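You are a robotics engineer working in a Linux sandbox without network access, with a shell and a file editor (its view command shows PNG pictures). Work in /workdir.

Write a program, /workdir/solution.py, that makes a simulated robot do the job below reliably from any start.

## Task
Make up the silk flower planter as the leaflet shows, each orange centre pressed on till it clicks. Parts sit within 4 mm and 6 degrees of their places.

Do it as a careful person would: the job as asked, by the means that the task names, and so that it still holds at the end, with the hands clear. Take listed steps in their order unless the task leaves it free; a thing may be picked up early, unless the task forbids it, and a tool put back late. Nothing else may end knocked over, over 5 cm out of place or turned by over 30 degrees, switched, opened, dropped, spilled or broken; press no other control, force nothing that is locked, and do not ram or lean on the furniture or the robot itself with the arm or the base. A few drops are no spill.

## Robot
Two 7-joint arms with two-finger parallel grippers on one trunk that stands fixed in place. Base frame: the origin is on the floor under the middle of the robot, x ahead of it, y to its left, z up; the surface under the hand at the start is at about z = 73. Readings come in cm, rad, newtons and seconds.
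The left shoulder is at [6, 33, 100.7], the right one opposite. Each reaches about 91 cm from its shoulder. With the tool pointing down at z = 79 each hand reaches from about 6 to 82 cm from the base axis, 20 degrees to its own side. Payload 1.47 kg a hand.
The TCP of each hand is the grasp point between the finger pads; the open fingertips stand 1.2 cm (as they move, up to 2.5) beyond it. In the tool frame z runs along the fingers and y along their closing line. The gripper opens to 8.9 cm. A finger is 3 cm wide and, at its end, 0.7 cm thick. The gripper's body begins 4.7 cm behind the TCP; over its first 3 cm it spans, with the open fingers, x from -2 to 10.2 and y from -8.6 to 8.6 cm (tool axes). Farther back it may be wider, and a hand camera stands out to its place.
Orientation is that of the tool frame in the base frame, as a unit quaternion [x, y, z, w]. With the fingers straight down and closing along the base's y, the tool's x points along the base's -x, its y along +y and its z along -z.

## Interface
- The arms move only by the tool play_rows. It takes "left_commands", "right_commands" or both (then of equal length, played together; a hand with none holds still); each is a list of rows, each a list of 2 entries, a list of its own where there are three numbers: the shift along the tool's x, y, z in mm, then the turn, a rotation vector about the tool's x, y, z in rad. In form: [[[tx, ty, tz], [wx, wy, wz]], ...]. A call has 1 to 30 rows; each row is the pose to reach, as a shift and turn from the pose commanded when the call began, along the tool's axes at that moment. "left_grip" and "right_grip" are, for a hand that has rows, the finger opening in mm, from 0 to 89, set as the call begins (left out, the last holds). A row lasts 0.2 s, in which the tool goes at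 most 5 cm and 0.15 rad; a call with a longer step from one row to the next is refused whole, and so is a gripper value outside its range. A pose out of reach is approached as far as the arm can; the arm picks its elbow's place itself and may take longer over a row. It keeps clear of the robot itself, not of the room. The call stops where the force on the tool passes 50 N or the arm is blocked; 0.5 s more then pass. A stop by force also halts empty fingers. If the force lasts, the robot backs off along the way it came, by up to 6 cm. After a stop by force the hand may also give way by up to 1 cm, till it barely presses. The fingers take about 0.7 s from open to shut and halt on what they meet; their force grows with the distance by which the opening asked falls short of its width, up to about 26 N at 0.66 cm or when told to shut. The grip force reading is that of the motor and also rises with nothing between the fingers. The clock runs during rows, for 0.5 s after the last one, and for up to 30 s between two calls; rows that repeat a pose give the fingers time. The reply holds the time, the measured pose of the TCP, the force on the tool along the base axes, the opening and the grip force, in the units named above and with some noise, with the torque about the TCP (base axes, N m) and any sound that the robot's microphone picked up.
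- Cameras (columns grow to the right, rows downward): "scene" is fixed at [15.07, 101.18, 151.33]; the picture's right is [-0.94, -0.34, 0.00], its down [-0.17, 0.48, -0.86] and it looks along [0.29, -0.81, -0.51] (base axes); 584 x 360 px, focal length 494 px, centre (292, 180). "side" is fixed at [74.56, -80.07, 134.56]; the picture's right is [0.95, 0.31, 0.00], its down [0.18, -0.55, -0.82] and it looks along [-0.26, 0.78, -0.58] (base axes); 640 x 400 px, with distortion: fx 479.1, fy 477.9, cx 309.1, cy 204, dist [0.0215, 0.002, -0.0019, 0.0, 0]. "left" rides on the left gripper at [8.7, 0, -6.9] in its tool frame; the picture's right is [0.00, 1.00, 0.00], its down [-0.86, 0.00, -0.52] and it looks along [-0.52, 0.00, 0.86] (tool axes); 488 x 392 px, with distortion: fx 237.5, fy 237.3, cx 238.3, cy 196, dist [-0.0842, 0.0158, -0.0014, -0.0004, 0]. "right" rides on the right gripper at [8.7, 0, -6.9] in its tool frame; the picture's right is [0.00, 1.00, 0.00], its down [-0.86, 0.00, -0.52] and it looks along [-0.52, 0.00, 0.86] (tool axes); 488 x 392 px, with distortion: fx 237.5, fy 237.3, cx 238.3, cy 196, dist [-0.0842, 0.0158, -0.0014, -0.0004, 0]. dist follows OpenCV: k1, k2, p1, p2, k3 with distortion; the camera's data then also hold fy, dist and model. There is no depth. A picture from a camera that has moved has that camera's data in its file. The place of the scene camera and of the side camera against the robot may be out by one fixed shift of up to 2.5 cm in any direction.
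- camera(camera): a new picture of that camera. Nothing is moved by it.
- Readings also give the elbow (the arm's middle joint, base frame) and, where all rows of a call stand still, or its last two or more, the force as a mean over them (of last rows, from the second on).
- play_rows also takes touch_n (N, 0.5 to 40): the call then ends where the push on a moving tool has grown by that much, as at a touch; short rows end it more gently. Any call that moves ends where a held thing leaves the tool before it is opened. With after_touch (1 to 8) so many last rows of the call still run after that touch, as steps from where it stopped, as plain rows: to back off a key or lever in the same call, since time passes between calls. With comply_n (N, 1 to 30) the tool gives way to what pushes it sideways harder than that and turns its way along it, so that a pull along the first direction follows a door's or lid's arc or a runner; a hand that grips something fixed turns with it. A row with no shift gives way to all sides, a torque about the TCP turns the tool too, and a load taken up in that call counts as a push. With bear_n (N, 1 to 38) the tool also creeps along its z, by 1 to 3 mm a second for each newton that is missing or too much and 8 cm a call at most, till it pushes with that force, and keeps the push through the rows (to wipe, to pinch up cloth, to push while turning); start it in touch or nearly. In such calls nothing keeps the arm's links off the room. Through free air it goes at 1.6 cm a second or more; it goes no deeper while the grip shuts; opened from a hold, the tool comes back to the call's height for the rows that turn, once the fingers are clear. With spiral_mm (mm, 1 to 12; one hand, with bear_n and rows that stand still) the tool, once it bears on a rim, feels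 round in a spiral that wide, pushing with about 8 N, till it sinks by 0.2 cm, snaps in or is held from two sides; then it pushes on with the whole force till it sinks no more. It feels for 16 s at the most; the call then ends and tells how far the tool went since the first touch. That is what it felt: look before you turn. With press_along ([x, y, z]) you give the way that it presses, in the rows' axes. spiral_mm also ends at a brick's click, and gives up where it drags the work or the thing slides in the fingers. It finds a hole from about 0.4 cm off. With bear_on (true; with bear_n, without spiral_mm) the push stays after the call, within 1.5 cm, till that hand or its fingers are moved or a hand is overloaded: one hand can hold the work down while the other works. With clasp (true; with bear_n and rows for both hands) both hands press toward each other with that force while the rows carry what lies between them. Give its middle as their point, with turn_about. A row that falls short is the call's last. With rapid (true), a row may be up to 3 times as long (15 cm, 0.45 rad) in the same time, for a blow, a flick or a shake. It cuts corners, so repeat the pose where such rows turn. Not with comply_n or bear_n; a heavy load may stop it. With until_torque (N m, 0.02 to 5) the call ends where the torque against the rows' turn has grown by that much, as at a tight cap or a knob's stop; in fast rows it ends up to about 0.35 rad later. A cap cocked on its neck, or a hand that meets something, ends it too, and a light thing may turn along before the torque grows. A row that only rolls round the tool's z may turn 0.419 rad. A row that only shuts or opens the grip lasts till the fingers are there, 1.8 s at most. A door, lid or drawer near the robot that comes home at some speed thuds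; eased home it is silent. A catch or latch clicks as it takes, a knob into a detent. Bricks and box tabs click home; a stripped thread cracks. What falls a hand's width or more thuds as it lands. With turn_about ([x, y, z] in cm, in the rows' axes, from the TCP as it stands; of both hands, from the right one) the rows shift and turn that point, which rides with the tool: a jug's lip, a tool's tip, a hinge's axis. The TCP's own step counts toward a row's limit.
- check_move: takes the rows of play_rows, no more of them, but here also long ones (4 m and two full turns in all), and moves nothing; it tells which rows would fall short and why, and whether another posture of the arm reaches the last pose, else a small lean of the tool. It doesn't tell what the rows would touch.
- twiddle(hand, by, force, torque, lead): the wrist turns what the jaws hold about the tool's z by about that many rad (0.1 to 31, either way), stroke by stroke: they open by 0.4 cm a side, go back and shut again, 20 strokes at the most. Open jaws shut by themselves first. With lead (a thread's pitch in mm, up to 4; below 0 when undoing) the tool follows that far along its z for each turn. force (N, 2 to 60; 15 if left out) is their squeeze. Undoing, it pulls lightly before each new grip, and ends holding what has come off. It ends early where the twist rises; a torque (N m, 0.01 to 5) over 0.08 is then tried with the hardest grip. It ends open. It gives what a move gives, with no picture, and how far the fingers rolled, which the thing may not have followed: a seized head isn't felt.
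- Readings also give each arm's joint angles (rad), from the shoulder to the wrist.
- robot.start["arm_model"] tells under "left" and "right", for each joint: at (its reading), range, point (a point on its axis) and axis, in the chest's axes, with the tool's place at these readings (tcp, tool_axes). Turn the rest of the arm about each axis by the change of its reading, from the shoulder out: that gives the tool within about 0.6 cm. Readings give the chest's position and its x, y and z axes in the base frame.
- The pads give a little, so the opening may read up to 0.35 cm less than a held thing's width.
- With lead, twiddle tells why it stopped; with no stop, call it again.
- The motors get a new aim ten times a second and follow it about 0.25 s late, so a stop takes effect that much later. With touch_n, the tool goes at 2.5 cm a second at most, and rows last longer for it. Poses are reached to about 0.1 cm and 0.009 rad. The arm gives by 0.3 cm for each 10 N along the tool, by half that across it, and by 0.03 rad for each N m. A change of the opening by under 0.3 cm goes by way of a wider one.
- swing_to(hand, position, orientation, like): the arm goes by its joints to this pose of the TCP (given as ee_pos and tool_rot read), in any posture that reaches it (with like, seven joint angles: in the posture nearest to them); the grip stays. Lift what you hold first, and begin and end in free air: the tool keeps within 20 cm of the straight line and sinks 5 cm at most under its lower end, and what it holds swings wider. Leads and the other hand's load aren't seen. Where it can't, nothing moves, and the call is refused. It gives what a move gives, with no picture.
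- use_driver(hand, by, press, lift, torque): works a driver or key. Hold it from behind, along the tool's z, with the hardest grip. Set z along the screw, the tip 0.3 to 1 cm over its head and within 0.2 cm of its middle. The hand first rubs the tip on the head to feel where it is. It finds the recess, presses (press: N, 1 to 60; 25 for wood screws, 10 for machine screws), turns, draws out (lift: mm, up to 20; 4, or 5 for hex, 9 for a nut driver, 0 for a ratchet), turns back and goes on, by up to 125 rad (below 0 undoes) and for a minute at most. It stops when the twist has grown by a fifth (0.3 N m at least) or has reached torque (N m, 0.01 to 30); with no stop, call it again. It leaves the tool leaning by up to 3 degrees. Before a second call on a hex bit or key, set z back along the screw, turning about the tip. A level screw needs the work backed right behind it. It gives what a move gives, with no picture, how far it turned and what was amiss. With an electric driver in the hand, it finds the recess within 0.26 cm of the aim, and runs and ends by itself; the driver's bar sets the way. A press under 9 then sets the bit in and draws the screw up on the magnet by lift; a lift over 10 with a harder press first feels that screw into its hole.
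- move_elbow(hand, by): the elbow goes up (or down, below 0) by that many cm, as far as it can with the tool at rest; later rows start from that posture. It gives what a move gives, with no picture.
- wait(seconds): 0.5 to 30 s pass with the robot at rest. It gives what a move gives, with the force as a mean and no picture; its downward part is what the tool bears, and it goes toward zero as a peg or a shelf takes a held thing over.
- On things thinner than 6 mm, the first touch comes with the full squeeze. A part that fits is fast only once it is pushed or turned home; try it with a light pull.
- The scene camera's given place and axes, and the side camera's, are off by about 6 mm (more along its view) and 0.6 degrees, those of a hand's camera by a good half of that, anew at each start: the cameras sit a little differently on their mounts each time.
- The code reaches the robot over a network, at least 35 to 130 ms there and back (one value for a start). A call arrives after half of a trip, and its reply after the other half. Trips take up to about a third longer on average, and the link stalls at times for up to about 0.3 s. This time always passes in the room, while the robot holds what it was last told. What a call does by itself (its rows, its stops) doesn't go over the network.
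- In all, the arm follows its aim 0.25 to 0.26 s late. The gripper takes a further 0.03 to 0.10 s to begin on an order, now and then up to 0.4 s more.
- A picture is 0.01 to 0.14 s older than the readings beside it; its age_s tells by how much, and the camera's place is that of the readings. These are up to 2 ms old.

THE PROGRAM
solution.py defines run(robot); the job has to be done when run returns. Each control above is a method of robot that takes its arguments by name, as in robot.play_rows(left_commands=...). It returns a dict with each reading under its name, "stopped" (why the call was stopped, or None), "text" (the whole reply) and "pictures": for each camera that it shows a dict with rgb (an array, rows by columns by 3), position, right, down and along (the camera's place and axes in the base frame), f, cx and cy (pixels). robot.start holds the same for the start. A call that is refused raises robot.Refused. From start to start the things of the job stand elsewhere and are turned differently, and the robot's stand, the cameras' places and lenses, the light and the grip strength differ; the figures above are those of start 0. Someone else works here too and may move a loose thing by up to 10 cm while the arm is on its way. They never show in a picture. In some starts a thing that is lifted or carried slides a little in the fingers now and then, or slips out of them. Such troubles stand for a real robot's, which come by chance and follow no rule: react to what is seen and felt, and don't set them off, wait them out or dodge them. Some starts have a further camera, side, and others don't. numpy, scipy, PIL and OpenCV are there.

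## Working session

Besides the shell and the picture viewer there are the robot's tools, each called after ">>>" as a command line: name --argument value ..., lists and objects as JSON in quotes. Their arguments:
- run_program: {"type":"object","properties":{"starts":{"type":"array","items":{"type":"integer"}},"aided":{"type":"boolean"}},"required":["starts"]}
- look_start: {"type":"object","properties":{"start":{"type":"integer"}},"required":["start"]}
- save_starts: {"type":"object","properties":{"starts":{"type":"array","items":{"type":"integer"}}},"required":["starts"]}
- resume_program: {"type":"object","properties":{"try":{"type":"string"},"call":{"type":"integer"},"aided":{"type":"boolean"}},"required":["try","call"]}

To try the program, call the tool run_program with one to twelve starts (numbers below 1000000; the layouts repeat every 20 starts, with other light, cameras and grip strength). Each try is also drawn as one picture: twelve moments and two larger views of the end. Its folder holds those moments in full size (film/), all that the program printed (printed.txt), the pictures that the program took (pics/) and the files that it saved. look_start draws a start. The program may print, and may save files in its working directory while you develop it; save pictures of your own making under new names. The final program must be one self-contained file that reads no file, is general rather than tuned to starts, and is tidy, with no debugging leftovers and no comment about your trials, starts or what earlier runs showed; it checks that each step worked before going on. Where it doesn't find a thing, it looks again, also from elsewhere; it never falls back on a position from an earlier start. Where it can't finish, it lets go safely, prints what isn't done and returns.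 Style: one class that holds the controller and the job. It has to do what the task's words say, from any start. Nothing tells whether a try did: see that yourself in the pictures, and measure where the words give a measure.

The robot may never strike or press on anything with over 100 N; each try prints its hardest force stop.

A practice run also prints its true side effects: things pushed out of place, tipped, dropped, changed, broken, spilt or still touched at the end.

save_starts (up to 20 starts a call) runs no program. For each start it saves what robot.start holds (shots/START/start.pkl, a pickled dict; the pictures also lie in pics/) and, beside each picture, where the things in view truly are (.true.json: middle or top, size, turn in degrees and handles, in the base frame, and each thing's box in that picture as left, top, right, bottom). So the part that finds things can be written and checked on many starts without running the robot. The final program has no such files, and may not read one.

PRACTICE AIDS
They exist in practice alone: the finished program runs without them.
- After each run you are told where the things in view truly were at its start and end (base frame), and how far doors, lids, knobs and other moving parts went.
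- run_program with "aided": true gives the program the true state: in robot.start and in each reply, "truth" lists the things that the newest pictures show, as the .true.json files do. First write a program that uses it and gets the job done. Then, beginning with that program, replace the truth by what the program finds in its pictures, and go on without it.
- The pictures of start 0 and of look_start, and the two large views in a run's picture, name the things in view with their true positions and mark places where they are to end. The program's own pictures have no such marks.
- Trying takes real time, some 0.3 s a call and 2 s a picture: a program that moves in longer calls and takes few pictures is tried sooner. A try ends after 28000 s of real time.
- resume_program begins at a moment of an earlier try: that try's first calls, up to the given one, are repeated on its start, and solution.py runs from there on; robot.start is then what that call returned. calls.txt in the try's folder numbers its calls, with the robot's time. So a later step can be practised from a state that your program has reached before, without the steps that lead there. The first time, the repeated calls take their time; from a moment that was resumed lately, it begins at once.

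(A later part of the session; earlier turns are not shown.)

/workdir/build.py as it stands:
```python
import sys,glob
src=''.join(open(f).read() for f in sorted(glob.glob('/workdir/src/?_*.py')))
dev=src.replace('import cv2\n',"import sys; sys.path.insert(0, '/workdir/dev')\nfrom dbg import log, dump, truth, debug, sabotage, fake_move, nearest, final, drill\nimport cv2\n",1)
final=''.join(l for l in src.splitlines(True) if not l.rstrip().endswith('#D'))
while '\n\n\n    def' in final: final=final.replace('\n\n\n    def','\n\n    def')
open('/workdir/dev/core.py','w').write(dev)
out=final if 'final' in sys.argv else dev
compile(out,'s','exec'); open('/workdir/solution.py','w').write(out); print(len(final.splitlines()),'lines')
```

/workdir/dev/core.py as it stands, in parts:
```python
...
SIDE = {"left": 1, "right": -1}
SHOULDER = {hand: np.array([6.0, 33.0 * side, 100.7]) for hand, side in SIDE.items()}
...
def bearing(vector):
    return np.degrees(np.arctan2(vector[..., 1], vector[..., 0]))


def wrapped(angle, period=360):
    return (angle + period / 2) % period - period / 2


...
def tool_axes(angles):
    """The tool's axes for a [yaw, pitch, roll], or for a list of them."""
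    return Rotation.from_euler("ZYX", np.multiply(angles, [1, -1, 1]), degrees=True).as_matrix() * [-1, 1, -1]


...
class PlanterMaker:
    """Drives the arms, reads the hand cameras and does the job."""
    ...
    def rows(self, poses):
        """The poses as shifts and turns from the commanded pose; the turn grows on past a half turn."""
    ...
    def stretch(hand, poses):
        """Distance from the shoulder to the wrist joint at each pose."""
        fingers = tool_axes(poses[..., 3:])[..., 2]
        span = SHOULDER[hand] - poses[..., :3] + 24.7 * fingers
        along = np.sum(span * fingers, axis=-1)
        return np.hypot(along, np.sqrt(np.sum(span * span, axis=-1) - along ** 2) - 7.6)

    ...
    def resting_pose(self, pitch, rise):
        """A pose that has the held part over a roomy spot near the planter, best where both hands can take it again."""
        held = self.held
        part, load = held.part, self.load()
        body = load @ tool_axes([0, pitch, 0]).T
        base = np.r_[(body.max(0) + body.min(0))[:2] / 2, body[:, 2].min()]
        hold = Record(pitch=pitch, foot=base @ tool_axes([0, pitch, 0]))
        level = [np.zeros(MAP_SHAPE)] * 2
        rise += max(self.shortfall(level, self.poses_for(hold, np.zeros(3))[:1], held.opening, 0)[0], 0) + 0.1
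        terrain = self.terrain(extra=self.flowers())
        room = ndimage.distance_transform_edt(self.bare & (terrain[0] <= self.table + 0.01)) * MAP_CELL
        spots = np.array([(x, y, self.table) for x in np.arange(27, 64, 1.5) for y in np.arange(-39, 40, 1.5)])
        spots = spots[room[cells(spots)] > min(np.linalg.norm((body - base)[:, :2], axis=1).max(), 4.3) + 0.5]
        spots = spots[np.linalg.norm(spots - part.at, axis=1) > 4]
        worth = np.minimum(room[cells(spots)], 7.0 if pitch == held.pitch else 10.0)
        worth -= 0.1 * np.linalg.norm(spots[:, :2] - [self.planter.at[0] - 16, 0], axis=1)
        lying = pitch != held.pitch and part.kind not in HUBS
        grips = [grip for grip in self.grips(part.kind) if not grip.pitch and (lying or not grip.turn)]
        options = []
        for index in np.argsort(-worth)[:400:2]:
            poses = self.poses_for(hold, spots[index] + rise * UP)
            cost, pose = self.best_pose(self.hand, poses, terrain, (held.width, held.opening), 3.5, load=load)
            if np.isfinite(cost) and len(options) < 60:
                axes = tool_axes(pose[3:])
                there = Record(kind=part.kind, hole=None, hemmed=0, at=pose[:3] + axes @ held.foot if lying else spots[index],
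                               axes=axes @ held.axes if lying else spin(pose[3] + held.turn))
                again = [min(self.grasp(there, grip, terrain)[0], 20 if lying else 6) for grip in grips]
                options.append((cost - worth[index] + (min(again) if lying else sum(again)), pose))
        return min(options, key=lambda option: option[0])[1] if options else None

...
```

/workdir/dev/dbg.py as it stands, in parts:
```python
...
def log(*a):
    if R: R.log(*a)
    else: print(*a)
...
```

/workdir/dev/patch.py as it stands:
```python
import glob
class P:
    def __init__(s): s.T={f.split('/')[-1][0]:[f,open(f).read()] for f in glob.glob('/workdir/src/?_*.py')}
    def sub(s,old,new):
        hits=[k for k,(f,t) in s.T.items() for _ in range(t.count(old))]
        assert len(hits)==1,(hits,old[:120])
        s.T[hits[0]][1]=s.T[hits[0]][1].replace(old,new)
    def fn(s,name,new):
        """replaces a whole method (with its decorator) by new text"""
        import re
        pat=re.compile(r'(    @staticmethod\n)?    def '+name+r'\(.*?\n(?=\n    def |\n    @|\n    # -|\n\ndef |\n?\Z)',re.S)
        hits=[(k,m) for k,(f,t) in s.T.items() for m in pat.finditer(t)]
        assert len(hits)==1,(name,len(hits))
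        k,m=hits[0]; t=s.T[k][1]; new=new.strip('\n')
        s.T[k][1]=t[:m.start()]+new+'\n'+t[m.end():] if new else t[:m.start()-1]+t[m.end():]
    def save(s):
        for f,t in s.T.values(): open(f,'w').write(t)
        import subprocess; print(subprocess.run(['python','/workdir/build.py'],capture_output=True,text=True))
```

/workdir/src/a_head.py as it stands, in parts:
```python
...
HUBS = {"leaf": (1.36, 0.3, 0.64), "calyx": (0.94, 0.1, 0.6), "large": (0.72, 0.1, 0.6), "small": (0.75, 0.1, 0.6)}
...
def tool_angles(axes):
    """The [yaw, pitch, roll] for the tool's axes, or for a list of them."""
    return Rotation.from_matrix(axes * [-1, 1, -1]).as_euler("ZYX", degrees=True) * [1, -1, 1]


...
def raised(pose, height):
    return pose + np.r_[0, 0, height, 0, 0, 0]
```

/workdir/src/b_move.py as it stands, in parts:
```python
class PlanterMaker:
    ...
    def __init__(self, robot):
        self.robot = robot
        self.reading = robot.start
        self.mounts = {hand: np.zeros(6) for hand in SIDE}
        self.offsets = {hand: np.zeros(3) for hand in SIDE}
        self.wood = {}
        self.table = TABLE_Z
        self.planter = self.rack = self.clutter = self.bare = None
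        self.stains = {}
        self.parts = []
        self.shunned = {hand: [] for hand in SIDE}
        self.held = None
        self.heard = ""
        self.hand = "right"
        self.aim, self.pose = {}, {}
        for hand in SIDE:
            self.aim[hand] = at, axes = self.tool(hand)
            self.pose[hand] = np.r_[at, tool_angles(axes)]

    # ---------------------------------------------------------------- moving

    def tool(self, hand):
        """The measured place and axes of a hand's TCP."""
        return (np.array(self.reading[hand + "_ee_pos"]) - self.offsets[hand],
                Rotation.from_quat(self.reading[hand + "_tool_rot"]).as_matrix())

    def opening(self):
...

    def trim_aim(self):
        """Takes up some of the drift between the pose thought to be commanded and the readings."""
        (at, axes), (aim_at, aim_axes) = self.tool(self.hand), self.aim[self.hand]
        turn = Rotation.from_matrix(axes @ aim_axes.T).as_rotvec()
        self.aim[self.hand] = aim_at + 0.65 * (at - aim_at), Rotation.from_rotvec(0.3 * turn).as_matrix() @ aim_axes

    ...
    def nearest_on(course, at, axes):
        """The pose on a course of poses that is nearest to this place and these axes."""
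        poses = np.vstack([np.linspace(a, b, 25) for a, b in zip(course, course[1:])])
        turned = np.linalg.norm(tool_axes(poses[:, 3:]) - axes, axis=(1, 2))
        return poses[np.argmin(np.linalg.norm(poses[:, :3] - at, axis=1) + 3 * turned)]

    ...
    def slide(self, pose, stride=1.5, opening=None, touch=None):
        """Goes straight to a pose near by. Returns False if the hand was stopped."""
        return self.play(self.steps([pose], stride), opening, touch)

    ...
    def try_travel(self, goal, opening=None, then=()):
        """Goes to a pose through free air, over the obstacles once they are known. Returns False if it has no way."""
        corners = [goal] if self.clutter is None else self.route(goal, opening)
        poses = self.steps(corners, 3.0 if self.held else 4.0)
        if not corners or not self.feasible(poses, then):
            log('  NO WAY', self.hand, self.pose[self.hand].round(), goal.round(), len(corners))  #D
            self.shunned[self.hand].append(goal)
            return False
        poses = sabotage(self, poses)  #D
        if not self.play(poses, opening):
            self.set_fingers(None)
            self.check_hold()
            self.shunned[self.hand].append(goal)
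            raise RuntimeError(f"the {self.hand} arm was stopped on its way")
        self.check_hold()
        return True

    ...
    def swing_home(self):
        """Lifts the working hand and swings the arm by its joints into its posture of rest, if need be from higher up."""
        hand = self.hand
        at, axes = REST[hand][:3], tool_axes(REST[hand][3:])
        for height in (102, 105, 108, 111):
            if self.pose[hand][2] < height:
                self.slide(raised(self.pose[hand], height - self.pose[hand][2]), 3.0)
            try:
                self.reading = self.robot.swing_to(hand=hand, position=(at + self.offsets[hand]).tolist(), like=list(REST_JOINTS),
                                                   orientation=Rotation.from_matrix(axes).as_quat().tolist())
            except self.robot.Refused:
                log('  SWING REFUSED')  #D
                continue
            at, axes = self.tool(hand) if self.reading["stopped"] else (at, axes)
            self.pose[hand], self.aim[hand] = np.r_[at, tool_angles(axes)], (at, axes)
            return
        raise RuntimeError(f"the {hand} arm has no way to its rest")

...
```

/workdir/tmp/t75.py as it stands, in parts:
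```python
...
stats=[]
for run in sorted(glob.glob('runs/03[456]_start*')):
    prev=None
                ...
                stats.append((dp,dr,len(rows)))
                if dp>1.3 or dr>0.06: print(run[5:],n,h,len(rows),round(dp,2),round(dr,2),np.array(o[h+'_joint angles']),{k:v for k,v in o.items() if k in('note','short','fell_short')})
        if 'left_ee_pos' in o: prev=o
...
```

```bash
cd /workdir && cat > tmp/t76.py <<'EOF'
import sys,glob,re; sys.path.insert(0,'/workdir/dev')
import numpy as np, core
from core import *
for f in sorted(glob.glob('runs/03[3456]_start*/log.txt')):
    L=open(f).read().split('\n'); hand=None; why=''; rows=[]
    for i,l in enumerate(L):
        m=re.match(r"  #\d+ t\d+ (?:swing_to)?([lr]) n",l)
        if m: hand={'l':'left','r':'right'}[m[1]]
        m=re.match(r"  set down \[(.*?)\]",l)
        if m:
            p=np.array(m[1].split(),float)
            if abs(p[4])<40: continue
            nx=' '.join(L[i+1:i+6]).split('set down')[0]
            res='NW' if 'NO WAY' in nx[:420] else 'STOP' if 'stopped on its way' in nx else 'ok'
            w=re.search(r"\(row \d+: (.*?);",nx); rw=re.search(r"fall short: (rows? [^(]*)",nx)
            fing=tool_axes(p[3:])[:,2]; out=bearing(p[:2]-SHOULDER[hand][:2])
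            rows.append(f"{f[5:8]}_{f[14:18]} {hand[0]} {p[:2]} yaw {p[3]:.0f} p {p[4]:.0f} dir {SIDE[hand]*wrapped(bearing(fing)-out):.0f} str {PlanterMaker.stretch(hand,p):.0f} {res} {(w[1][:28]+' '+rw[1][:12]) if w and res=='NW' else ''}")
    ok=[r for r in rows if ' ok' in r]; bad=[r for r in rows if ' ok' not in r]
    for r in ok+bad[::max(1,len(bad)//4)]: print(r)
EOF
python tmp/t76.py
```

```text
033_2030 r [39.6  5.6] yaw -150 p -67 dir 19 str 31 ok 
033_2178 r [47. -7.] yaw -60 p -46 dir -88 str 44 ok 
033_2199 l [40.8  0.5] yaw 90 p -54 dir -47 str 31 ok 
034_2009 r [44.6 -5. ] yaw -100 p -67 dir -44 str 32 ok 
034_2143 l [33.5 19.1] yaw 80 p -67 dir -73 str 28 ok 
034_2199 l [45.8 11.4] yaw 110 p -67 dir -42 str 28 ok 
034_2199 l [40.9  0.9] yaw 70 p -45 dir -67 str 37 ok 
034_2199 l [46.7 11.5] yaw 90 p -67 dir -62 str 36 STOP 
035_2030 r [43.2  3.2] yaw -200 p -65 dir 64 str 42 ok 
035_2053 l [34.8  5.7] yaw 50 p -45 dir -87 str 35 ok 
035_2053 l [38.4  8.2] yaw 70 p -55 dir -73 str 34 ok 
035_2053 l [33.2  4.1] yaw 40 p -45 dir -93 str 37 STOP 
035_2086 l [38.9 15.7] yaw 30 p -45 dir -122 str 43 ok 
035_2101 l [51.2 15.9] yaw 80 p -67 dir -79 str 44 ok 
035_2178 l [36.1  7.6] yaw 90 p -67 dir -50 str 27 ok 
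035_2178 l [ 36.2 -15.4] yaw 160 p -67 dir 38 str 38 NW the arm would meet the robot row 10, 11, 
035_2178 l [ 36.1 -17.5] yaw 200 p -67 dir 79 str 53 NW the arm would meet the robot row 12 
035_2178 l [ 35.6 -18.6] yaw 130 p -67 dir 10 str 39 NW the arm would meet the robot row 18, 19, 
035_2178 l [33.1  3.5] yaw 200 p -67 dir 67 str 33 NW the arm would meet the robot row 1, 2, 3,
036_2053 r [ 36.7 -16.8] yaw -30 p 46 dir 58 str 22 ok 
036_2053 l [39.5  7.4] yaw 0 p 46 dir 37 str 24 ok 
036_2053 l [ 38.3 -19.8] yaw -30 p 46 dir 29 str 42 NW the arm is stretched row 5, 6, 7,
036_2053 l [ 39.5 -17.7] yaw -10 p 46 dir 47 str 44 NW the arm is stretched row 5, 6, 7,
036_2053 l [ 41.1 -20.2] yaw -20 p 46 dir 37 str 45 NW the arm is stretched row 5, 6, 7,
036_2053 l [ 40.  -20.9] yaw -40 p 46 dir 18 str 43 NW the arm is stretched row 5, 6, 7,
036_2053 l [ 44.1 -20.2] yaw -20 p 46 dir 34 str 46 NW the arm is stretched row 5, 6, 7,
036_2053 l [ 41.  -15.1] yaw 0 p 46 dir 54 str 44 NW the arm is stretched row 6, 7, 8,
036_2178 l [43.  12.8] yaw 20 p -67 dir -131 str 56 ok 
036_2178 l [41.3 14.1] yaw 20 p 46 dir 48 str 25 ok 
036_2178 l [37.7  6.4] yaw 80 p -65 dir -60 str 31 ok 
036_2178 r [40.9 15.1] yaw -180 p -67 dir 54 str 44 ok 
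036_2178 r [41.4 13.4] yaw -140 p -67 dir 13 str 37 NW the arm would meet the robot row 18, 19, 
036_2178 r [41.  14.2] yaw -160 p -67 dir 33 str 39 NW the arm would meet the robot row 18, 19, 
036_2199 l [33.4  0.6] yaw 200 p -67 dir 70 str 36 ok 
036_2199 l [46.2 24.4] yaw 140 p -65 dir -28 str 23 ok 
036_2199 l [35.4 -1.7] yaw 150 p -67 dir 20 str 25 ok 
036_2199 l [46.1 24.5] yaw 140 p -65 dir -28 str 23 ok 
036_2199 l [45.4 10.4] yaw 0 p 46 dir 30 str 26 ok 
036_2199 l [34.   0.3] yaw 140 p -67 dir 9 str 24 NW joint 6 at its end (1 is at  row 20 
036_2199 l [33.3  2.1] yaw 170 p -67 dir 39 str 25 NW the arm would meet the robot row 10, 11, 
036_2228 l [50.1 -5. ] yaw 160 p -67 dir 21 str 37 ok 
036_2228 r [50. -5.] yaw -200 p -67 dir 52 str 38 ok 
036_2228 r [39.5 15.8] yaw -20 p 46 dir 76 str 50 ok 
036_2228 r [50. -5.] yaw -200 p -67 dir 52 str 38 ok 
036_2228 l [41.7  0.2] yaw 160 p -67 dir 23 str 29 ok 
036_2228 l [41.2  2.1] yaw 20 p 46 dir 61 str 34 ok 
036_2228 l [44.7  1.8] yaw 150 p -65 dir 9 str 31 ok 
```

```bash
cd /workdir && sed -i "s#runs/03\[456\]_start\*#runs/0[23][0-9]_start*#; s/if dp>1.3 or dr>0.06/if dp>0.85 or dr>0.04/" tmp/t75.py && sed -i "s#for run in sorted(glob.glob('\(.*\)')):#import os\nfor run in sorted(r for r in glob.glob('\1') if os.path.exists(r+'/rec.pkl') and '025'<r[5:8]<'036'):#" tmp/t75.py && python tmp/t75.py | tail -30 | cut -c1-150
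```

```text
026_start1448 672 right 20 0.87 0.01 [-0.35  0.7   0.8   1.45 -0.52  1.2  -2.27] {}
035_start2053 756 left 5 0.9 0.03 [ 0.05  0.84  0.31  1.75 -2.56 -1.01  0.75] {}
035_start2178 484 left 7 4.02 0.46 [-0.88 -1.02  2.1   2.3   2.62 -0.13 -1.09] {}
035_start2178 491 left 6 5.54 0.17 [-1.93 -1.6   1.59  1.9   1.68  2.71 -3.06] {}
1907 [0.12 0.26 0.47] [0.28 0.48 0.67]
['stopped', 'time', 'left_ee_pos', 'left_tool_rot', 'left_ft_force', 'left_moment', 'left_grip_width', 'left_gripper_force', 'left_joint angles', 'lef
```

```bash
cd /workdir && cat > tmp/p3.py <<'EOF'
import sys; sys.path.insert(0,'/workdir/dev')
from patch import P
p=P()
p.sub('''            at, axes = self.tool(hand)
            if self.reading["stopped"] or not poses.size and np.linalg.norm(at - chunk[-1][:3]) > 1.0:
                pose = self.nearest_on(np.vstack([self.pose[hand], chunk]), at, axes)
                on_course = np.linalg.norm(pose[:3] - at) < 0.4
                self.pose[hand] = pose if on_course else np.r_[at, pose[3:]]
                self.aim[hand] = (pose[:3], tool_axes(pose[3:])) if on_course else (at, axes)
                return False
            self.pose[hand] = chunk[-1]
            self.aim[hand] = chunk[-1][:3], tool_axes(chunk[-1][3:])
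''','''            if self.reading["stopped"] or self.deviation(chunk[-1]) > 1.0:
                at, axes = self.tool(hand)
                pose = self.nearest_on(np.vstack([self.pose[hand], chunk]), at, axes)
                self.note_pose(pose if self.deviation(pose) < 0.4 else np.r_[at, pose[3:] + wrapped(tool_angles(axes) - pose[3:])])
                return False
            self.note_pose(chunk[-1])
''')
p.sub('''    def trim_aim(self):
''','''    def note_pose(self, pose):
        """Notes the pose that the working hand is now commanded to hold."""
        self.pose[self.hand], self.aim[self.hand] = pose, (pose[:3], tool_axes(pose[3:]))

    def deviation(self, pose):
        """How far the working hand is from a pose, a turn of five degrees counting as one cm."""
        at, axes = self.tool(self.hand)
        return max(np.linalg.norm(at - pose[:3]), np.degrees(Rotation.from_matrix(axes.T @ tool_axes(pose[3:])).magnitude()) / 5)

    def trim_aim(self):
''')
p.sub('''            self.shunned[self.hand].append(goal)
            raise RuntimeError(f"the {self.hand} arm was stopped on its way")
''','''            self.shunned[self.hand].append(goal)
            self.swing_home()
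            raise RuntimeError(f"the {self.hand} arm was stopped on its way")
''')
p.sub('''                self.slide(raised(self.pose[hand], height - self.pose[hand][2]), 3.0)
            try:
''','''                self.slide(raised(self.pose[hand], height - self.pose[hand][2]), 3.0)
            if self.pose[hand][2] < self.table + 23:
                continue
            try:
''')
p.sub('''            self.pose[hand], self.aim[hand] = np.r_[at, tool_angles(axes)], (at, axes)
            return
''','''            return self.note_pose(np.r_[at, tool_angles(axes)])
''')
p.sub('''        lying = pitch != held.pitch and part.kind not in HUBS
''','''        worth -= 0.5 * (abs(pitch) > 40) * np.maximum(6 - SIDE[self.hand] * spots[:, 1], 0) * (spots[:, 0] < 44)
        for shunned in self.shunned[self.hand]:
            worth -= 4 * np.exp(-np.linalg.norm(spots[:, :2] - shunned[:2], axis=1) / 8)
        lying = pitch != held.pitch and part.kind not in HUBS
''')
p.save()
EOF
python tmp/p3.py; python dev/lint.py; grep -n -A22 "def swing_home" src/b_move.py; grep -n "self.aim\[" src/*.py | cut -c1-170
```

```text
CompletedProcess(args=['python', '/workdir/build.py'], returncode=0, stdout='1675 lines\n', stderr='')
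undefined self. set() unused methods set()
undefined names set() unused set()
long lines []
150:    def swing_home(self):
151-        """Lifts the working hand and swings the arm by its joints into its posture of rest, if need be from higher up."""
152-        hand = self.hand
153-        at, axes = REST[hand][:3], tool_axes(REST[hand][3:])
154-        for height in (102, 105, 108, 111):
155-            if self.pose[hand][2] < height:
156-                self.slide(raised(self.pose[hand], height - self.pose[hand][2]), 3.0)
157-            if self.pose[hand][2] < self.table + 23:
158-                continue
159-            try:
160-                self.reading = self.robot.swing_to(hand=hand, position=(at + self.offsets[hand]).tolist(), like=list(REST_JOINTS),
161-                                                   orientation=Rotation.from_matrix(axes).as_quat().tolist())
162-            except self.robot.Refused:
163-                log('  SWING REFUSED')  #D
164-                continue
165-            at, axes = self.tool(hand) if self.reading["stopped"] else (at, axes)
166-            return self.note_pose(np.r_[at, tool_angles(axes)])
167-        raise RuntimeError(f"the {hand} arm has no way to its rest")
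168-
169-    def park(self):
170-        """Takes the working hand to rest, if need be by way of a pose nearer to its shoulder."""
171-        hand, pose = self.hand, self.pose[self.hand]
172-        if not self.try_travel(REST[hand], FULL_OPENING):
src/b_move.py:20:            self.aim[hand] = at, axes = self.tool(hand)
src/b_move.py:35:        at, axes = self.aim[self.hand]
src/b_move.py:69:        self.pose[self.hand], self.aim[self.hand] = pose, (pose[:3], tool_axes(pose[3:]))
src/b_move.py:78:        (at, axes), (aim_at, aim_axes) = self.tool(self.hand), self.aim[self.hand]
src/b_move.py:80:        self.aim[self.hand] = aim_at + 0.65 * (at - aim_at), Rotation.from_rotvec(0.3 * turn).as_matrix() @ aim_axes
```

```bash
cd /workdir && cat > tmp/p4.py <<'EOF'
import sys; sys.path.insert(0,'/workdir/dev')
from patch import P
p=P()
p.sub('''            return self.note_pose(np.r_[at, tool_angles(axes)])
''','''            self.note_pose(np.r_[at, tool_angles(axes)])
            return
''')
p.save()
EOF
python tmp/p4.py; echo '{"p":{},"each":1,"tilt":[0,25],"move":0,"drill":[["calyx",0],["small",0],["leaf",0],["large",0],["centre",0]],"n":10}' > dev/cfg.json
cat > dev/drills.py <<'EOF'
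import sys,re,glob
for f in sorted(glob.glob(f'/workdir/runs/{sys.argv[1]}_start*/log.txt')):
    out=['== '+f.split('/')[3]];on=False
    for l in open(f):
        l=l.strip()
        if l.startswith('DRILL START'): on=True; out.append('\n'+l[12:]+':'); continue
        if l.startswith('DRILL'): on=False; out.append(('\n' if 'setup' in l or 'none' in l else '')+l[6:60]); continue
        if not on: continue
        if l.startswith('FOUND'): out.append('t'+re.search(r'tilt (\d+)',l)[1]+'('+l.split()[-1])
        elif l.startswith('grasp'): out.append('g'+l.split('[')[1].split()[4])
        elif l.startswith('gripped'): out.append('w'+l.split()[1])
        elif l.startswith('set down'): out.append('sd'+l.split('[')[1].split()[4]+'/'+re.search(r'pitch (\S+)',l)[1])
        elif l.startswith('MISHAP') and 'no way to [' in l: out.append('NW')
        elif 'could not be gripped' in l: pass
        elif l.startswith(('MISHAP','BAD GRASP','SIDESTEP','SWING REF')): out.append('['+l.replace('MISHAP the ','')[:34]+']')
    print(' '.join(out))
EOF
```

```text
CompletedProcess(args=['python', '/workdir/build.py'], returncode=0, stdout='1676 lines\n', stderr='')
```

>>> run_program --starts '[2053,2143,2178,2228,2030]' --aided true

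```text
start 2053: the program crashed; ended at 428 s after 340 calls; force stops 0; side effects: none; picture: runs/037_start2053/film.png
truly, at the start (base frame, cm): flower planter middle [53.1, 7.1, 75.4], turned -100.0 degrees; flower stem middle [47.4, 24.0, 80.0], turned -90.0 degrees; leaf pair middle [42.9, 32.5, 73.7], turned -101.0 degrees; flower calyx middle [24.9, 12.4, 73.5], turned -147.0 degrees; large pink petal cup middle [32.1, -7.2, 74.0], turned -76.0 degrees; small pink petal cup middle [35.5, 1.6, 74.0], turned -152.0 degrees; flower stem middle [51.2, 24.0, 80.0], turned -90.0 degrees; leaf pair middle [54.0, 31.4, 73.7], turned 175.0 degrees; flower calyx middle [34.0, 21.0, 73.5], turned -47.0 degrees; large yellow petal cup middle [40.9, 16.8, 74.0], turned -1.0 degrees; small yellow petal cup middle [26.1, 0.9, 74.0], turned -80.0 degrees; flower stem middle [55.0, 24.0, 80.0], turned -90.0 degrees; leaf pair middle [70.5, 29.9, 73.7], turned 139.0 degrees; flower calyx middle [32.5, 34.3, 73.5], turned 65.0 degrees; large purple petal cup middle [54.4, -12.9, 74.0], turned 69.0 degrees; small purple petal cup middle [28.1, -21.5, 74.0], turned 102.0 degrees
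truly, at the end (base frame, cm): flower planter middle [53.1, 7.1, 75.4], turned -100.0 degrees; flower stem middle [47.4, 24.0, 80.0], turned -90.0 degrees; leaf pair middle [42.9, 32.5, 73.7], turned -101.0 degrees; small pink petal cup middle [35.5, 1.6, 74.0], turned -152.0 degrees; flower stem middle [51.2, 24.0, 80.0], turned -90.0 degrees; leaf pair middle [54.0, 31.4, 73.7], turned 175.0 degrees; flower calyx middle [42.2, 7.3, 73.5], turned -88.0 degrees; large yellow petal cup middle [40.9, 16.8, 74.0], turned -1.0 degrees; flower stem middle [55.0, 24.0, 80.0], turned -90.0 degrees; leaf pair middle [42.1, -25.2, 73.7], turned 179.0 degrees; flower calyx middle [32.5, 34.3, 73.5], turned 65.0 degrees; large purple petal cup middle [54.4, -12.9, 74.0], turned 69.0 degrees; bow pick middle [23.9, 27.0, 76.0], turned -96.0 degrees; flower centre middle [35.5, 10.5, 74.2], turned 157.0 degrees; flower centre middle [43.4, -0.9, 74.2], turned 148.0 degrees; flower centre middle [40.2, -7.8, 74.2], turned 118.0 degrees
Traceback (most recent call last):
  File "solution.py", line 1719, in run
    PlanterMaker(robot).make_up()
    ~~~~~~~~~~~~~~~~~~~~~~~~~~~^^
  File "solution.py", line 1702, in make_up
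    if drill(self): return  #D
       ~~~~~^^^^^^
  File "/workdir/dev/dbg.py", line 113, in drill
    job.leave()
    ~~~~~~~~~^^
  File "solution.py", line 1698, in leave
    self.park()
    ~~~~~~~~~^^
  File "solution.py", line 361, in park
    self.swing_home()
    ~~~~~~~~~~~~~~~^^
  File "solution.py", line 353, in swing_home
    raise RuntimeError(f"the {hand} arm has no way to its rest")
RuntimeError: the left arm has no way to its rest

start 2143: the program ran to its end; ended at 1074 s after 620 calls; force stops 0; side effects: none; picture: runs/037_start2143/film.png
truly, at the start (base frame, cm): flower planter middle [55.2, 9.6, 75.4], turned -88.0 degrees; flower stem middle [46.4, 30.9, 80.0], turned -97.0 degrees; leaf pair middle [48.4, 40.1, 73.7], turned -114.0 degrees; flower calyx middle [40.1, 20.7, 73.5], turned 124.0 degrees; large pink petal cup middle [45.3, -19.7, 74.0], turned -45.0 degrees; small pink petal cup middle [33.7, 7.8, 74.0], turned 5.0 degrees; flower stem middle [50.1, 30.5, 80.0], turned -97.0 degrees; leaf pair middle [37.6, 40.7, 73.7], turned 59.0 degrees; flower calyx middle [46.2, 3.7, 73.5], turned -154.0 degrees; large yellow petal cup middle [37.1, -1.0, 74.0], turned -47.0 degrees; small yellow petal cup middle [39.9, 8.6, 74.0], turned 79.0 degrees; flower stem middle [53.9, 30.0, 80.0], turned -97.0 degrees; leaf pair middle [41.7, 15.0, 73.7], turned -180.0 degrees; flower calyx middle [64.0, 12.8, 73.5], turned -126.0 degrees; large purple petal cup middle [55.7, -18.4, 74.0], turned -161.0 degrees; small purple petal cup middle [33.5, -15.0, 74.0], turned -157.0 degrees
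truly, at the end (base frame, cm): flower planter middle [55.2, 9.6, 75.4], turned -88.0 degrees; flower stem middle [46.4, 30.9, 80.0], turned -97.0 degrees; leaf pair middle [48.4, 40.1, 73.7], turned -114.0 degrees; flower calyx middle [57.9, -6.4, 73.5], turned 1.0 degrees; large pink petal cup middle [45.0, 12.3, 74.0], turned 95.0 degrees; small pink petal cup middle [32.4, 9.9, 74.0], turned 97.0 degrees; flower stem middle [50.1, 30.5, 80.0], turned -97.0 degrees; leaf pair middle [37.6, 40.7, 73.7], turned 59.0 degrees; flower calyx middle [46.2, 3.7, 73.5], turned -154.0 degrees; large yellow petal cup middle [39.0, -7.7, 74.0], turned -67.0 degrees; small yellow petal cup middle [39.9, 8.6, 74.0], turned 79.0 degrees; flower stem middle [53.9, 30.0, 80.0], turned -97.0 degrees; leaf pair middle [40.0, -17.3, 73.7], turned 144.0 degrees; flower calyx middle [64.0, 12.8, 73.5], turned -126.0 degrees; large purple petal cup middle [55.7, -18.4, 74.0], turned -161.0 degrees; small purple petal cup middle [31.9, -3.9, 74.0], turned 77.0 degrees

start 2178: the program ran to its end; ended at 1269 s after 686 calls; force stops 0; side effects: none; picture: runs/037_start2178/film.png
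truly, at the start (base frame, cm): flower planter middle [63.8, -7.9, 75.4], turned -90.0 degrees; flower stem middle [59.1, 8.9, 80.0], turned -88.0 degrees; leaf pair middle [57.5, 19.6, 73.7], turned -60.0 degrees; flower calyx middle [85.3, 17.2, 73.5], turned 106.0 degrees; large pink petal cup middle [60.6, -28.6, 74.0], turned -1.0 degrees; small pink petal cup middle [49.5, -12.3, 74.0], turned 180.0 degrees; flower stem middle [62.9, 9.0, 80.0], turned -88.0 degrees; leaf pair middle [52.5, -5.2, 73.7], turned 143.0 degrees; flower calyx middle [41.6, 15.3, 73.5], turned -67.0 degrees; large yellow petal cup middle [36.9, -33.4, 74.0], turned -165.0 degrees; small yellow petal cup middle [39.2, -3.9, 74.0], turned -128.0 degrees; flower stem middle [66.7, 9.1, 80.0], turned -88.0 degrees; leaf pair middle [68.3, 14.5, 73.7], turned -2.0 degrees; flower calyx middle [36.7, -15.6, 73.5], turned -107.0 degrees; large purple petal cup middle [49.3, -33.9, 74.0], turned -84.0 degrees; small purple petal cup middle [64.4, -36.3, 74.0], turned -39.0 degrees
truly, at the end (base frame, cm): flower planter middle [63.8, -7.9, 75.4], turned -90.0 degrees; flower stem middle [59.1, 8.9, 80.0], turned -88.0 degrees; leaf pair middle [57.5, 19.6, 73.7], turned -60.0 degrees; flower calyx middle [85.3, 17.2, 73.5], turned 106.0 degrees; large pink petal cup middle [43.5, -24.0, 74.0], turned -11.0 degrees; small pink petal cup middle [42.3, 16.8, 74.0], turned -96.0 degrees; flower stem middle [62.9, 9.0, 80.0], turned -88.0 degrees; leaf pair middle [40.6, -12.8, 73.7], turned 20.0 degrees; flower calyx middle [53.3, 3.9, 73.5], turned 55.0 degrees; large yellow petal cup middle [36.9, -33.4, 74.0], turned -165.0 degrees; small yellow petal cup middle [39.2, -3.9, 74.0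], turned -128.0 degrees; flower stem middle [66.7, 9.1, 80.0], turned -88.0 degrees; leaf pair middle [68.3, 14.5, 73.7], turned -2.0 degrees; flower calyx middle [51.7, 10.0, 73.5], turned 127.0 degrees; large purple petal cup middle [52.8, -2.2, 74.0], turned -176.0 degrees; small purple petal cup middle [64.4, -36.3, 74.0], turned -39.0 degrees

start 2228: the program ran to its end; ended at 1166 s after 702 calls; force stops 0; side effects: none; picture: runs/037_start2228/film.png
truly, at the start (base frame, cm): flower planter middle [65.1, -10.0, 75.4], turned -92.0 degrees; flower stem middle [63.5, 8.6, 80.0], turned -97.0 degrees; leaf pair middle [75.5, 19.7, 73.7], turned 170.0 degrees; flower calyx middle [39.4, -17.6, 73.5], turned -145.0 degrees; large pink petal cup middle [72.3, -39.7, 74.0], turned -1.0 degrees; small pink petal cup middle [45.0, -37.3, 74.0], turned -97.0 degrees; flower stem middle [67.2, 8.1, 80.0], turned -97.0 degrees; leaf pair middle [46.3, 22.6, 73.7], turned -16.0 degrees; flower calyx middle [42.0, -7.9, 73.5], turned 137.0 degrees; large yellow petal cup middle [62.5, -29.9, 74.0], turned -66.0 degrees; small yellow petal cup middle [52.6, -17.2, 74.0], turned 25.0 degrees; flower stem middle [71.0, 7.6, 80.0], turned -97.0 degrees; leaf pair middle [51.9, -3.9, 73.7], turned 123.0 degrees; flower calyx middle [44.3, 0.3, 73.5], turned 61.0 degrees; large purple petal cup middle [72.1, -30.2, 74.0], turned 132.0 degrees; small purple petal cup middle [50.2, -29.7, 74.0], turned -6.0 degrees
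truly, at the end (base frame, cm): flower planter middle [65.1, -10.0, 75.4], turned -92.0 degrees; flower stem middle [63.5, 8.6, 80.0], turned -97.0 degrees; leaf pair middle [75.5, 19.7, 73.7], turned 170.0 degrees; flower calyx middle [39.4, -17.6, 73.5], turned -145.0 degrees; small pink petal cup middle [40.8, -1.3, 74.0], turned -152.0 degrees; flower stem middle [67.2, 8.1, 80.0], turned -97.0 degrees; leaf pair middle [46.3, 22.6, 73.7], turned -16.0 degrees; flower calyx middle [42.0, -7.9, 73.5], turned 137.0 degrees; large yellow petal cup middle [62.5, -29.9, 74.0], turned -66.0 degrees; small yellow petal cup middle [45.8, 12.8, 74.0], turned -168.0 degrees; flower stem middle [71.0, 7.6, 80.0], turned -97.0 degrees; leaf pair middle [42.1, -14.2, 73.7], turned -24.0 degrees; flower calyx middle [41.0, 5.2, 73.5], turned -27.0 degrees; large purple petal cup middle [72.1, -30.2, 74.0], turned 132.0 degrees; small purple petal cup middle [50.2, -29.7, 74.0], turned -6.0 degrees; bow pick middle [56.3, 17.3, 76.0], turned 176.0 degrees

start 2030: the program crashed; ended at 805 s after 578 calls; force stops 0; side effects: none; picture: runs/037_start2030/film.png
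truly, at the start (base frame, cm): flower planter middle [59.4, -8.8, 75.4], turned -91.0 degrees; flower stem middle [57.4, 9.0, 80.0], turned -90.0 degrees; leaf pair middle [46.3, 18.1, 73.7], turned 108.0 degrees; flower calyx middle [37.8, 18.1, 73.5], turned 73.0 degrees; large pink petal cup middle [64.6, -29.2, 74.0], turned -150.0 degrees; small pink petal cup middle [37.8, -36.2, 74.0], turned -112.0 degrees; flower stem middle [61.2, 9.0, 80.0], turned -90.0 degrees; leaf pair middle [56.0, 16.6, 73.7], turned 10.0 degrees; flower calyx middle [38.9, 10.4, 73.5], turned 134.0 degrees; large yellow petal cup middle [80.6, -33.2, 74.0], turned 59.0 degrees; small yellow petal cup middle [48.6, -5.0, 74.0], turned 89.0 degrees; flower stem middle [65.0, 9.0, 80.0], turned -90.0 degrees; leaf pair middle [76.4, 20.3, 73.7], turned -2.0 degrees; flower calyx middle [48.9, -17.2, 73.5], turned -83.0 degrees; large purple petal cup middle [47.2, -25.2, 74.0], turned 98.0 degrees; small purple petal cup middle [56.3, -26.2, 74.0], turned 30.0 degrees
truly, at the end (base frame, cm): flower planter middle [59.4, -8.8, 75.4], turned -91.0 degrees; flower stem middle [57.4, 9.0, 80.0], turned -90.0 degrees; leaf pair middle [46.0, 18.0, 73.7], turned 110.0 degrees; flower calyx middle [37.8, 18.1, 73.5], turned 73.0 degrees; large pink petal cup middle [64.6, -29.2, 74.0], turned -150.0 degrees; small pink petal cup middle [37.8, -19.3, 74.0], turned -133.0 degrees; flower stem middle [61.2, 9.0, 80.0], turned -90.0 degrees; leaf pair middle [50.6, 19.2, 73.7], turned -2.0 degrees; flower calyx middle [38.4, 0.6, 73.5], turned 178.0 degrees; large yellow petal cup middle [80.6, -33.2, 74.0], turned 59.0 degrees; small yellow petal cup middle [48.6, -5.0, 74.0], turned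 89.0 degrees; flower stem middle [65.0, 9.0, 80.0], turned -90.0 degrees; leaf pair middle [76.4, 20.3, 73.7], turned -2.0 degrees; flower calyx middle [52.4, -24.8, 73.5], turned 67.0 degrees; large purple petal cup middle [40.4, 9.6, 74.0], turned -110.0 degrees; small purple petal cup middle [56.3, -26.2, 74.0], turned 30.0 degrees
Traceback (most recent call last):
  File "solution.py", line 1719, in run
    PlanterMaker(robot).make_up()
    ~~~~~~~~~~~~~~~~~~~~~~~~~~~^^
  File "solution.py", line 1702, in make_up
    if drill(self): return  #D
       ~~~~~^^^^^^
  File "/workdir/dev/dbg.py", line 113, in drill
    job.leave()
    ~~~~~~~~~^^
  File "solution.py", line 1698, in leave
    self.park()
    ~~~~~~~~~^^
  File "solution.py", line 361, in park
    self.swing_home()
    ~~~~~~~~~~~~~~~^^
  File "solution.py", line 353, in swing_home
    raise RuntimeError(f"the {hand} arm has no way to its rest")
RuntimeError: the left arm has no way to its rest
```

```bash
cd /workdir && python dev/drills.py 037
```

```text
== 037_start2030 
calyx 0: t0(0) OK calyx 
small 0: t0(0) OK small 
leaf 0: t180(180) g35. w1.68 sd-67./-145 [SWING REFUSED] [SWING REFUSED] [SWING REFUSED] [SWING REFUSED] [left arm has no way to its rest] sd-67./-145 t0(0) OK leaf 
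large 0: t0(0) OK large 
centre 0: t90(None g25. w1.57 sd-65./-65 t0(None OK centre 
calyx 0: [left arm has no way to its rest] [left arm has no way to its rest] [left arm has no way to its rest] [left arm has no way to its rest] [left arm has no way to its rest] [left arm has no way to its rest] [left arm has no way to its rest] [left arm has no way to its rest] [left arm has no way to its rest] [left arm has no way to its rest] [left arm has no way to its rest] [left arm has no way to its rest] [left arm has no way to its rest] [left arm has no way to its rest] [left arm has no way to its rest] [left arm has no way to its rest] GAVE UP calyx 
setup failed the left arm has no way to its rest 
small 0: OK small 
setup failed the left arm has no way to its rest 
leaf 0: OK leaf 
setup failed the left arm has no way to its rest 
large 0: OK large 
setup failed the left arm has no way to its rest 
centre 0: OK centre
== 037_start2053 
setup failed the left arm was stopped on its way 
calyx 0: sd31./31 OK calyx 
small 0: t0(0) OK small 
leaf 0: [left arm has no way to its rest] [left arm has no way to its rest] [left arm has no way to its rest] [left arm has no way to its rest] [left arm has no way to its rest] [left arm has no way to its rest] [left arm has no way to its rest] [left arm has no way to its rest] [left arm has no way to its rest] [left arm has no way to its rest] [left arm has no way to its rest] [left arm has no way to its rest] [left arm has no way to its rest] [left arm has no way to its rest] [left arm has no way to its rest] [left arm has no way to its rest] GAVE UP leaf 
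setup failed the left arm has no way to its rest 
large 0: OK large 
setup failed the left arm has no way to its rest 
centre 0: OK centre 
setup failed the left arm has no way to its rest 
calyx 0: OK calyx 
setup failed the left arm has no way to its rest 
small 0: OK small 
none leaf 
setup failed the left arm has no way to its rest 
large 0: OK large 
setup failed the left arm has no way to its rest 
centre 0: OK centre
== 037_start2143 
calyx 0: t0(0) OK calyx 
small 0: t0(0) OK small 
setup failed the green leaf is not where it was 
leaf 0: t0(0) OK leaf 
large 0: t0(0) OK large 
centre 0: t90(None g25. w1.56 sd-65./-65 t0(None OK centre 
calyx 0: t0(0) OK calyx 
small 0: t0(0) OK small 
leaf 0: t180(180) g-56. w1.67 sd46./124 t0(0) OK leaf 
setup failed the left arm was stopped on its way 
large 0: sd31./31 OK large 
centre 0: t0(None OK centre
== 037_start2178 
calyx 0: t0(0) OK calyx 
small 0: t0(0) OK small 
leaf 0: t180(180) g35. w1.68 sd-67./-145 t0(0) OK leaf 
large 0: t0(0) OK large 
setup failed the right arm has no way to its rest 
centre 0: sd31./31 NW sd31./31 NW sd31./31 NW sd31./31 NW sd31./31 NW sd31./31 NW sd31./31 NW sd31./31 NW sd31./31 NW sd31./31 NW sd31./31 NW sd31./31 NW sd31./31 NW sd31./31 NW sd31./31 NW sd31./31 NW GAVE UP centre 
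setup failed the right arm has no way to its rest 
calyx 0: sd31./31 NW sd31./31 NW sd31./31 NW sd31./31 NW sd31./31 NW sd31./31 NW sd31./31 NW sd31./31 NW sd31./31 NW sd31./31 NW sd31./31 NW sd31./31 NW sd31./31 NW sd31./31 NW sd31./31 NW sd31./31 NW GAVE UP calyx 
small 0: t0(0) OK small 
leaf 0: t180(180) g-45. w1.66 sd46./135 t0(0) OK leaf 
large 0: t0(0) OK large 
setup failed the orange centre is not where it was 
centre 0: t90(None g25. w1.56 sd-65./-65 t0(None OK centre
== 037_start2228 
calyx 0: t0(0) OK calyx 
small 0: t0(0) OK small 
leaf 0: t180(180) g35. w1.66 sd-67./-145 t0(0) OK leaf 
large 0: t0(0) OK large 
centre 0: t90(None g-56. w1.57 sd34./34 t0(None OK centre 
calyx 0: t0(0) OK calyx 
small 0: t70(79) g35. w3.78 sd-35./-35 t0(0) OK small 
leaf 0: t0(0) OK leaf 
large 0: t0(0) OK large 
centre 0: t90(None NO GRIP centre
```

```bash
cd /workdir && grep -n -m1 -B10 -A16 "SWING REFUSED" runs/037_start2030/log.txt | cut -c1-230; echo ......; awk '/DRILL START calyx/{n++} n==2' runs/037_start2030/log.txt | head -16 | cut -c1-260; grep -n -B6 "DRILL START calyx" runs/037_start2030/log.txt | tail -7 | cut -c1-200;  echo .....; grep -n -B7 -A12 "DRILL START leaf" runs/037_start2053/log.txt | head -21 | cut -c1-260
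```

```text
213-  #248 t396 l n1 [34.1, 7.68, 75.95] F [0.0, -0.1, 0.2] w 3.26   
214-  #249 t397 l n1 [33.96, 7.64, 75.97] F [-0.1, -0.1, -0.8] w 3.26   
215-  #250 t398 l n3 [34.02, 7.62, 76.05] F [-0.1, 0.0, 0.1] w 1.68 {'left_grip': 7.0}  
216-  gripped 1.68
217-  #251 t400 l n6 [33.99, 7.68, 78.9] F [0.3, -0.5, -0.1] w 1.68   
218-  set down [ 36.3  10.1  76.8 190.  -67.    0. ] part pitch -145 rise 0
219-  #253 t408 l n20 [41.54, 4.09, 84.67] F [-0.1, -0.3, -0.3] w 1.68   
220-  #254 t411 l n19 [42.58, 5.18, 84.19] F [0.2, -0.4, -1.0] w 1.68   
221-  #255 t412 l n3 [42.55, 5.22, 84.21] F [-0.1, 0.6, -1.0] w 1.68   
222-  #256 t414 l n8 [42.51, 5.2, 102.08] F [-0.3, -0.1, 0.0] w 1.68   
223:  SWING REFUSED
224-  #257 t415 l n3 [42.64, 5.18, 104.97] F [0.2, 0.4, -0.6] w 1.68   
225-  SWING REFUSED
226-  #258 t416 l n3 [42.41, 5.15, 107.93] F [-0.7, -0.7, -0.3] w 1.68   
227-  SWING REFUSED
228-  #259 t418 l n3 [42.47, 5.23, 110.99] F [0.1, 0.0, -0.3] w 1.68   
229-  SWING REFUSED
230-MISHAP the left arm has no way to its rest
231-  set down [ 51.3  18.6  76.8 170.  -67.    0. ] part pitch -145 rise 0
232-  #261 t427 l n15 [51.5, 18.54, 77.91] F [-0.2, 0.0, 0.2] w 1.68   
233-  #262 t430 l n17 [51.44, 18.63, 76.77] F [0.2, -0.2, 0.4] w 1.68 {'touch_n': 2.5} stopped in row 15 (left hand): touch;  
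234-  #263 t432 l n3 [51.44, 18.63, 76.77] F [0.4, 0.0, 0.0] w 4.19 {'left_grip': 41.8}  
235-  #264 t434 l n11 [51.31, 18.59, 85.0] F [-0.1, 0.6, 0.8] w 4.19   
236-  #266 t439 l n20 [48.64, 16.67, 93.28] F [-0.2, -0.5, 0.2] w 8.89 {'left_grip': 89.0}  
237-  #267 t441 l n5 [48.17, 16.34, 94.51] F [0.7, 0.9, 0.4] w 8.89 {'left_grip': 89.0}  
238-  #268 pic56 left
239-  #270 t444 l n12 [53.28, 12.84, 94.51] F [0.4, 1.2, 0.6] w 8.89 {'left_grip': 89.0}  
......
DRILL START calyx 0
  #449 check left hand would fall short: row 13, 14, 15, 16 (row 13: joint 3, 5 at its end (1 is at the shoulder); short by 4.0 cm and 0.14 rad; another posture of the arm reaches the last pose)
  NO WAY left [ 44. -24.  84. 190. -78.   0.] [ 34.  54. 104.  55.   0.   0.] 5
  #450 check left hand would fall short: row 2, 3, 4, 5, 6, 7, 8, 9, 10, 11, 12, 13 (row 2: the arm would meet the robot's body; short by 1.0 cm and 0.035 rad; another posture of the arm reaches the last pose)
  NO WAY left [ 44. -24.  84. 190. -78.   0.] [ 29.  -2. 104. 190.   0.   0.] 3
  #451 t736 l n9 [43.92, -24.34, 92.53] F [-0.5, -0.7, -0.2] w 5.15   
  #452 t737 l n7 [43.92, -24.35, 92.51] F [0.0, 0.7, -0.3] w 5.15   
  #453 t738 l n8 [43.92, -24.35, 92.52] F [0.1, 0.3, -0.1] w 5.15   
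  #454 t738 l n9 [43.92, -24.35, 92.51] F [-1.0, 0.0, 0.6] w 5.15   
MISHAP the left arm has no way to its rest
  #455 check left hand would fall short: row 1 (row 1: the arm would meet the robot's body; short by 0.8 cm and 0.035 rad; another posture of the arm reaches the last pose)
  NO WAY left [ 44. -24.  93. 190. -78.   0.] [ 34.  54. 104.  55.   0.   0.] 3
  #456 check left hand would fall short: row 1, 2, 3, 4, 5, 6, 7, 8, 9, 10, 11, 12, 13 (row 1: the arm would meet the robot's body; short by 2.7 cm and 0.122 rad; another posture of the arm reaches the last pose)
  NO WAY left [ 44. -24.  93. 190. -78.   0.] [ 29.  -2. 104. 190.   0.   0.] 3
  #457 t739 l n6 [43.92, -24.35, 92.51] F [-0.1, -0.2, 0.2] w 5.15   
  #458 t740 l n7 [43.92, -24.35, 92.51] F [-0.5, 0.3, 0.1] w 5.15   
401-  gripped 3.16
402-  #443 t718 l n6 [48.6, -17.41, 78.97] F [0.3, -0.4, 0.7] w 3.16   
403-  #445 t728 l n20 [45.03, -22.88, 79.85] F [0.3, -0.4, -0.5] w 3.16   
404-  #446 t731 l n9 [44.05, -24.34, 77.81] F [-0.7, -0.5, -0.1] w 3.16   
405-  #447 t732 l n3 [44.1, -24.26, 77.91] F [0.0, -0.2, 0.1] w 5.15 {'left_grip': 51.6}  
406-  #448 t734 l n8 [44.08, -24.28, 83.77] F [-0.3, 0.0, 0.0] w 5.15   
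407:DRILL START calyx 0
.....
157-  #191 t324 l n3 [69.82, 30.29, 76.07] F [0.6, 0.2, 0.0] w 1.68 {'left_grip': 7.0}  
158-  gripped 1.68
159-  #192 t326 l n6 [69.8, 30.24, 79.12] F [0.0, -0.1, 0.4] w 1.68   
160-  #194 t334 l n20 [53.47, 4.25, 86.46] F [0.3, 1.0, -0.3] w 1.68   
161-  #195 t338 l n16 [44.08, -24.46, 77.82] F [0.0, -0.8, -0.5] w 1.68   
162-  #196 t339 l n3 [44.19, -24.35, 77.92] F [0.8, 0.0, 0.2] w 3.71 {'left_grip': 36.8}  
163-  #197 t342 l n10 [44.13, -24.33, 85.23] F [0.3, 0.6, -0.3] w 3.71   
164:DRILL START leaf 0
165-  #199 t343 l n20 [44.14, -24.48, 92.17] F [-0.6, 0.3, -0.9] w 8.88 {'left_grip': 89.0}  
166-  #200 t344 l n3 [44.15, -24.49, 92.17] F [-0.2, -0.4, -0.3] w 8.88   
167-  #201 t345 l n6 [44.15, -24.49, 92.18] F [0.2, -0.1, 0.7] w 8.88   
168-  #202 t346 l n7 [44.15, -24.49, 92.18] F [0.6, -0.1, -0.2] w 8.88   
169-  #203 t347 l n8 [44.15, -24.49, 92.18] F [0.9, 0.0, 0.6] w 8.88   
170-  #204 t348 l n9 [44.15, -24.49, 92.18] F [0.5, 0.1, 0.5] w 8.88   
171-MISHAP the left arm has no way to its rest
172-  #205 check left hand would fall short: row 1 (row 1: the arm would meet the other arm; short by 1.5 cm and 0.0 rad; another posture of the arm reaches the last pose)
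173-  NO WAY left [ 44. -24.  92. 190. -78.   0.] [ 34.  54. 104.  55.   0.   0.] 4
174-  #206 check left hand would fall short: row 1, 2, 3, 4, 5, 6, 7, 8, 9, 10, 11, 12, 13, 14 (row 1: the arm would meet the other arm; short by 1.5 cm and 0.0 rad; another posture of the arm reaches the last pose)
175-  NO WAY left [ 44. -24.  92. 190. -78.   0.] [ 29.  -2. 104. 190.   0.   0.] 3
176-  #207 t349 l n6 [44.15, -24.49, 92.17] F [-0.3, 1.2, 0.9] w 8.88   
```

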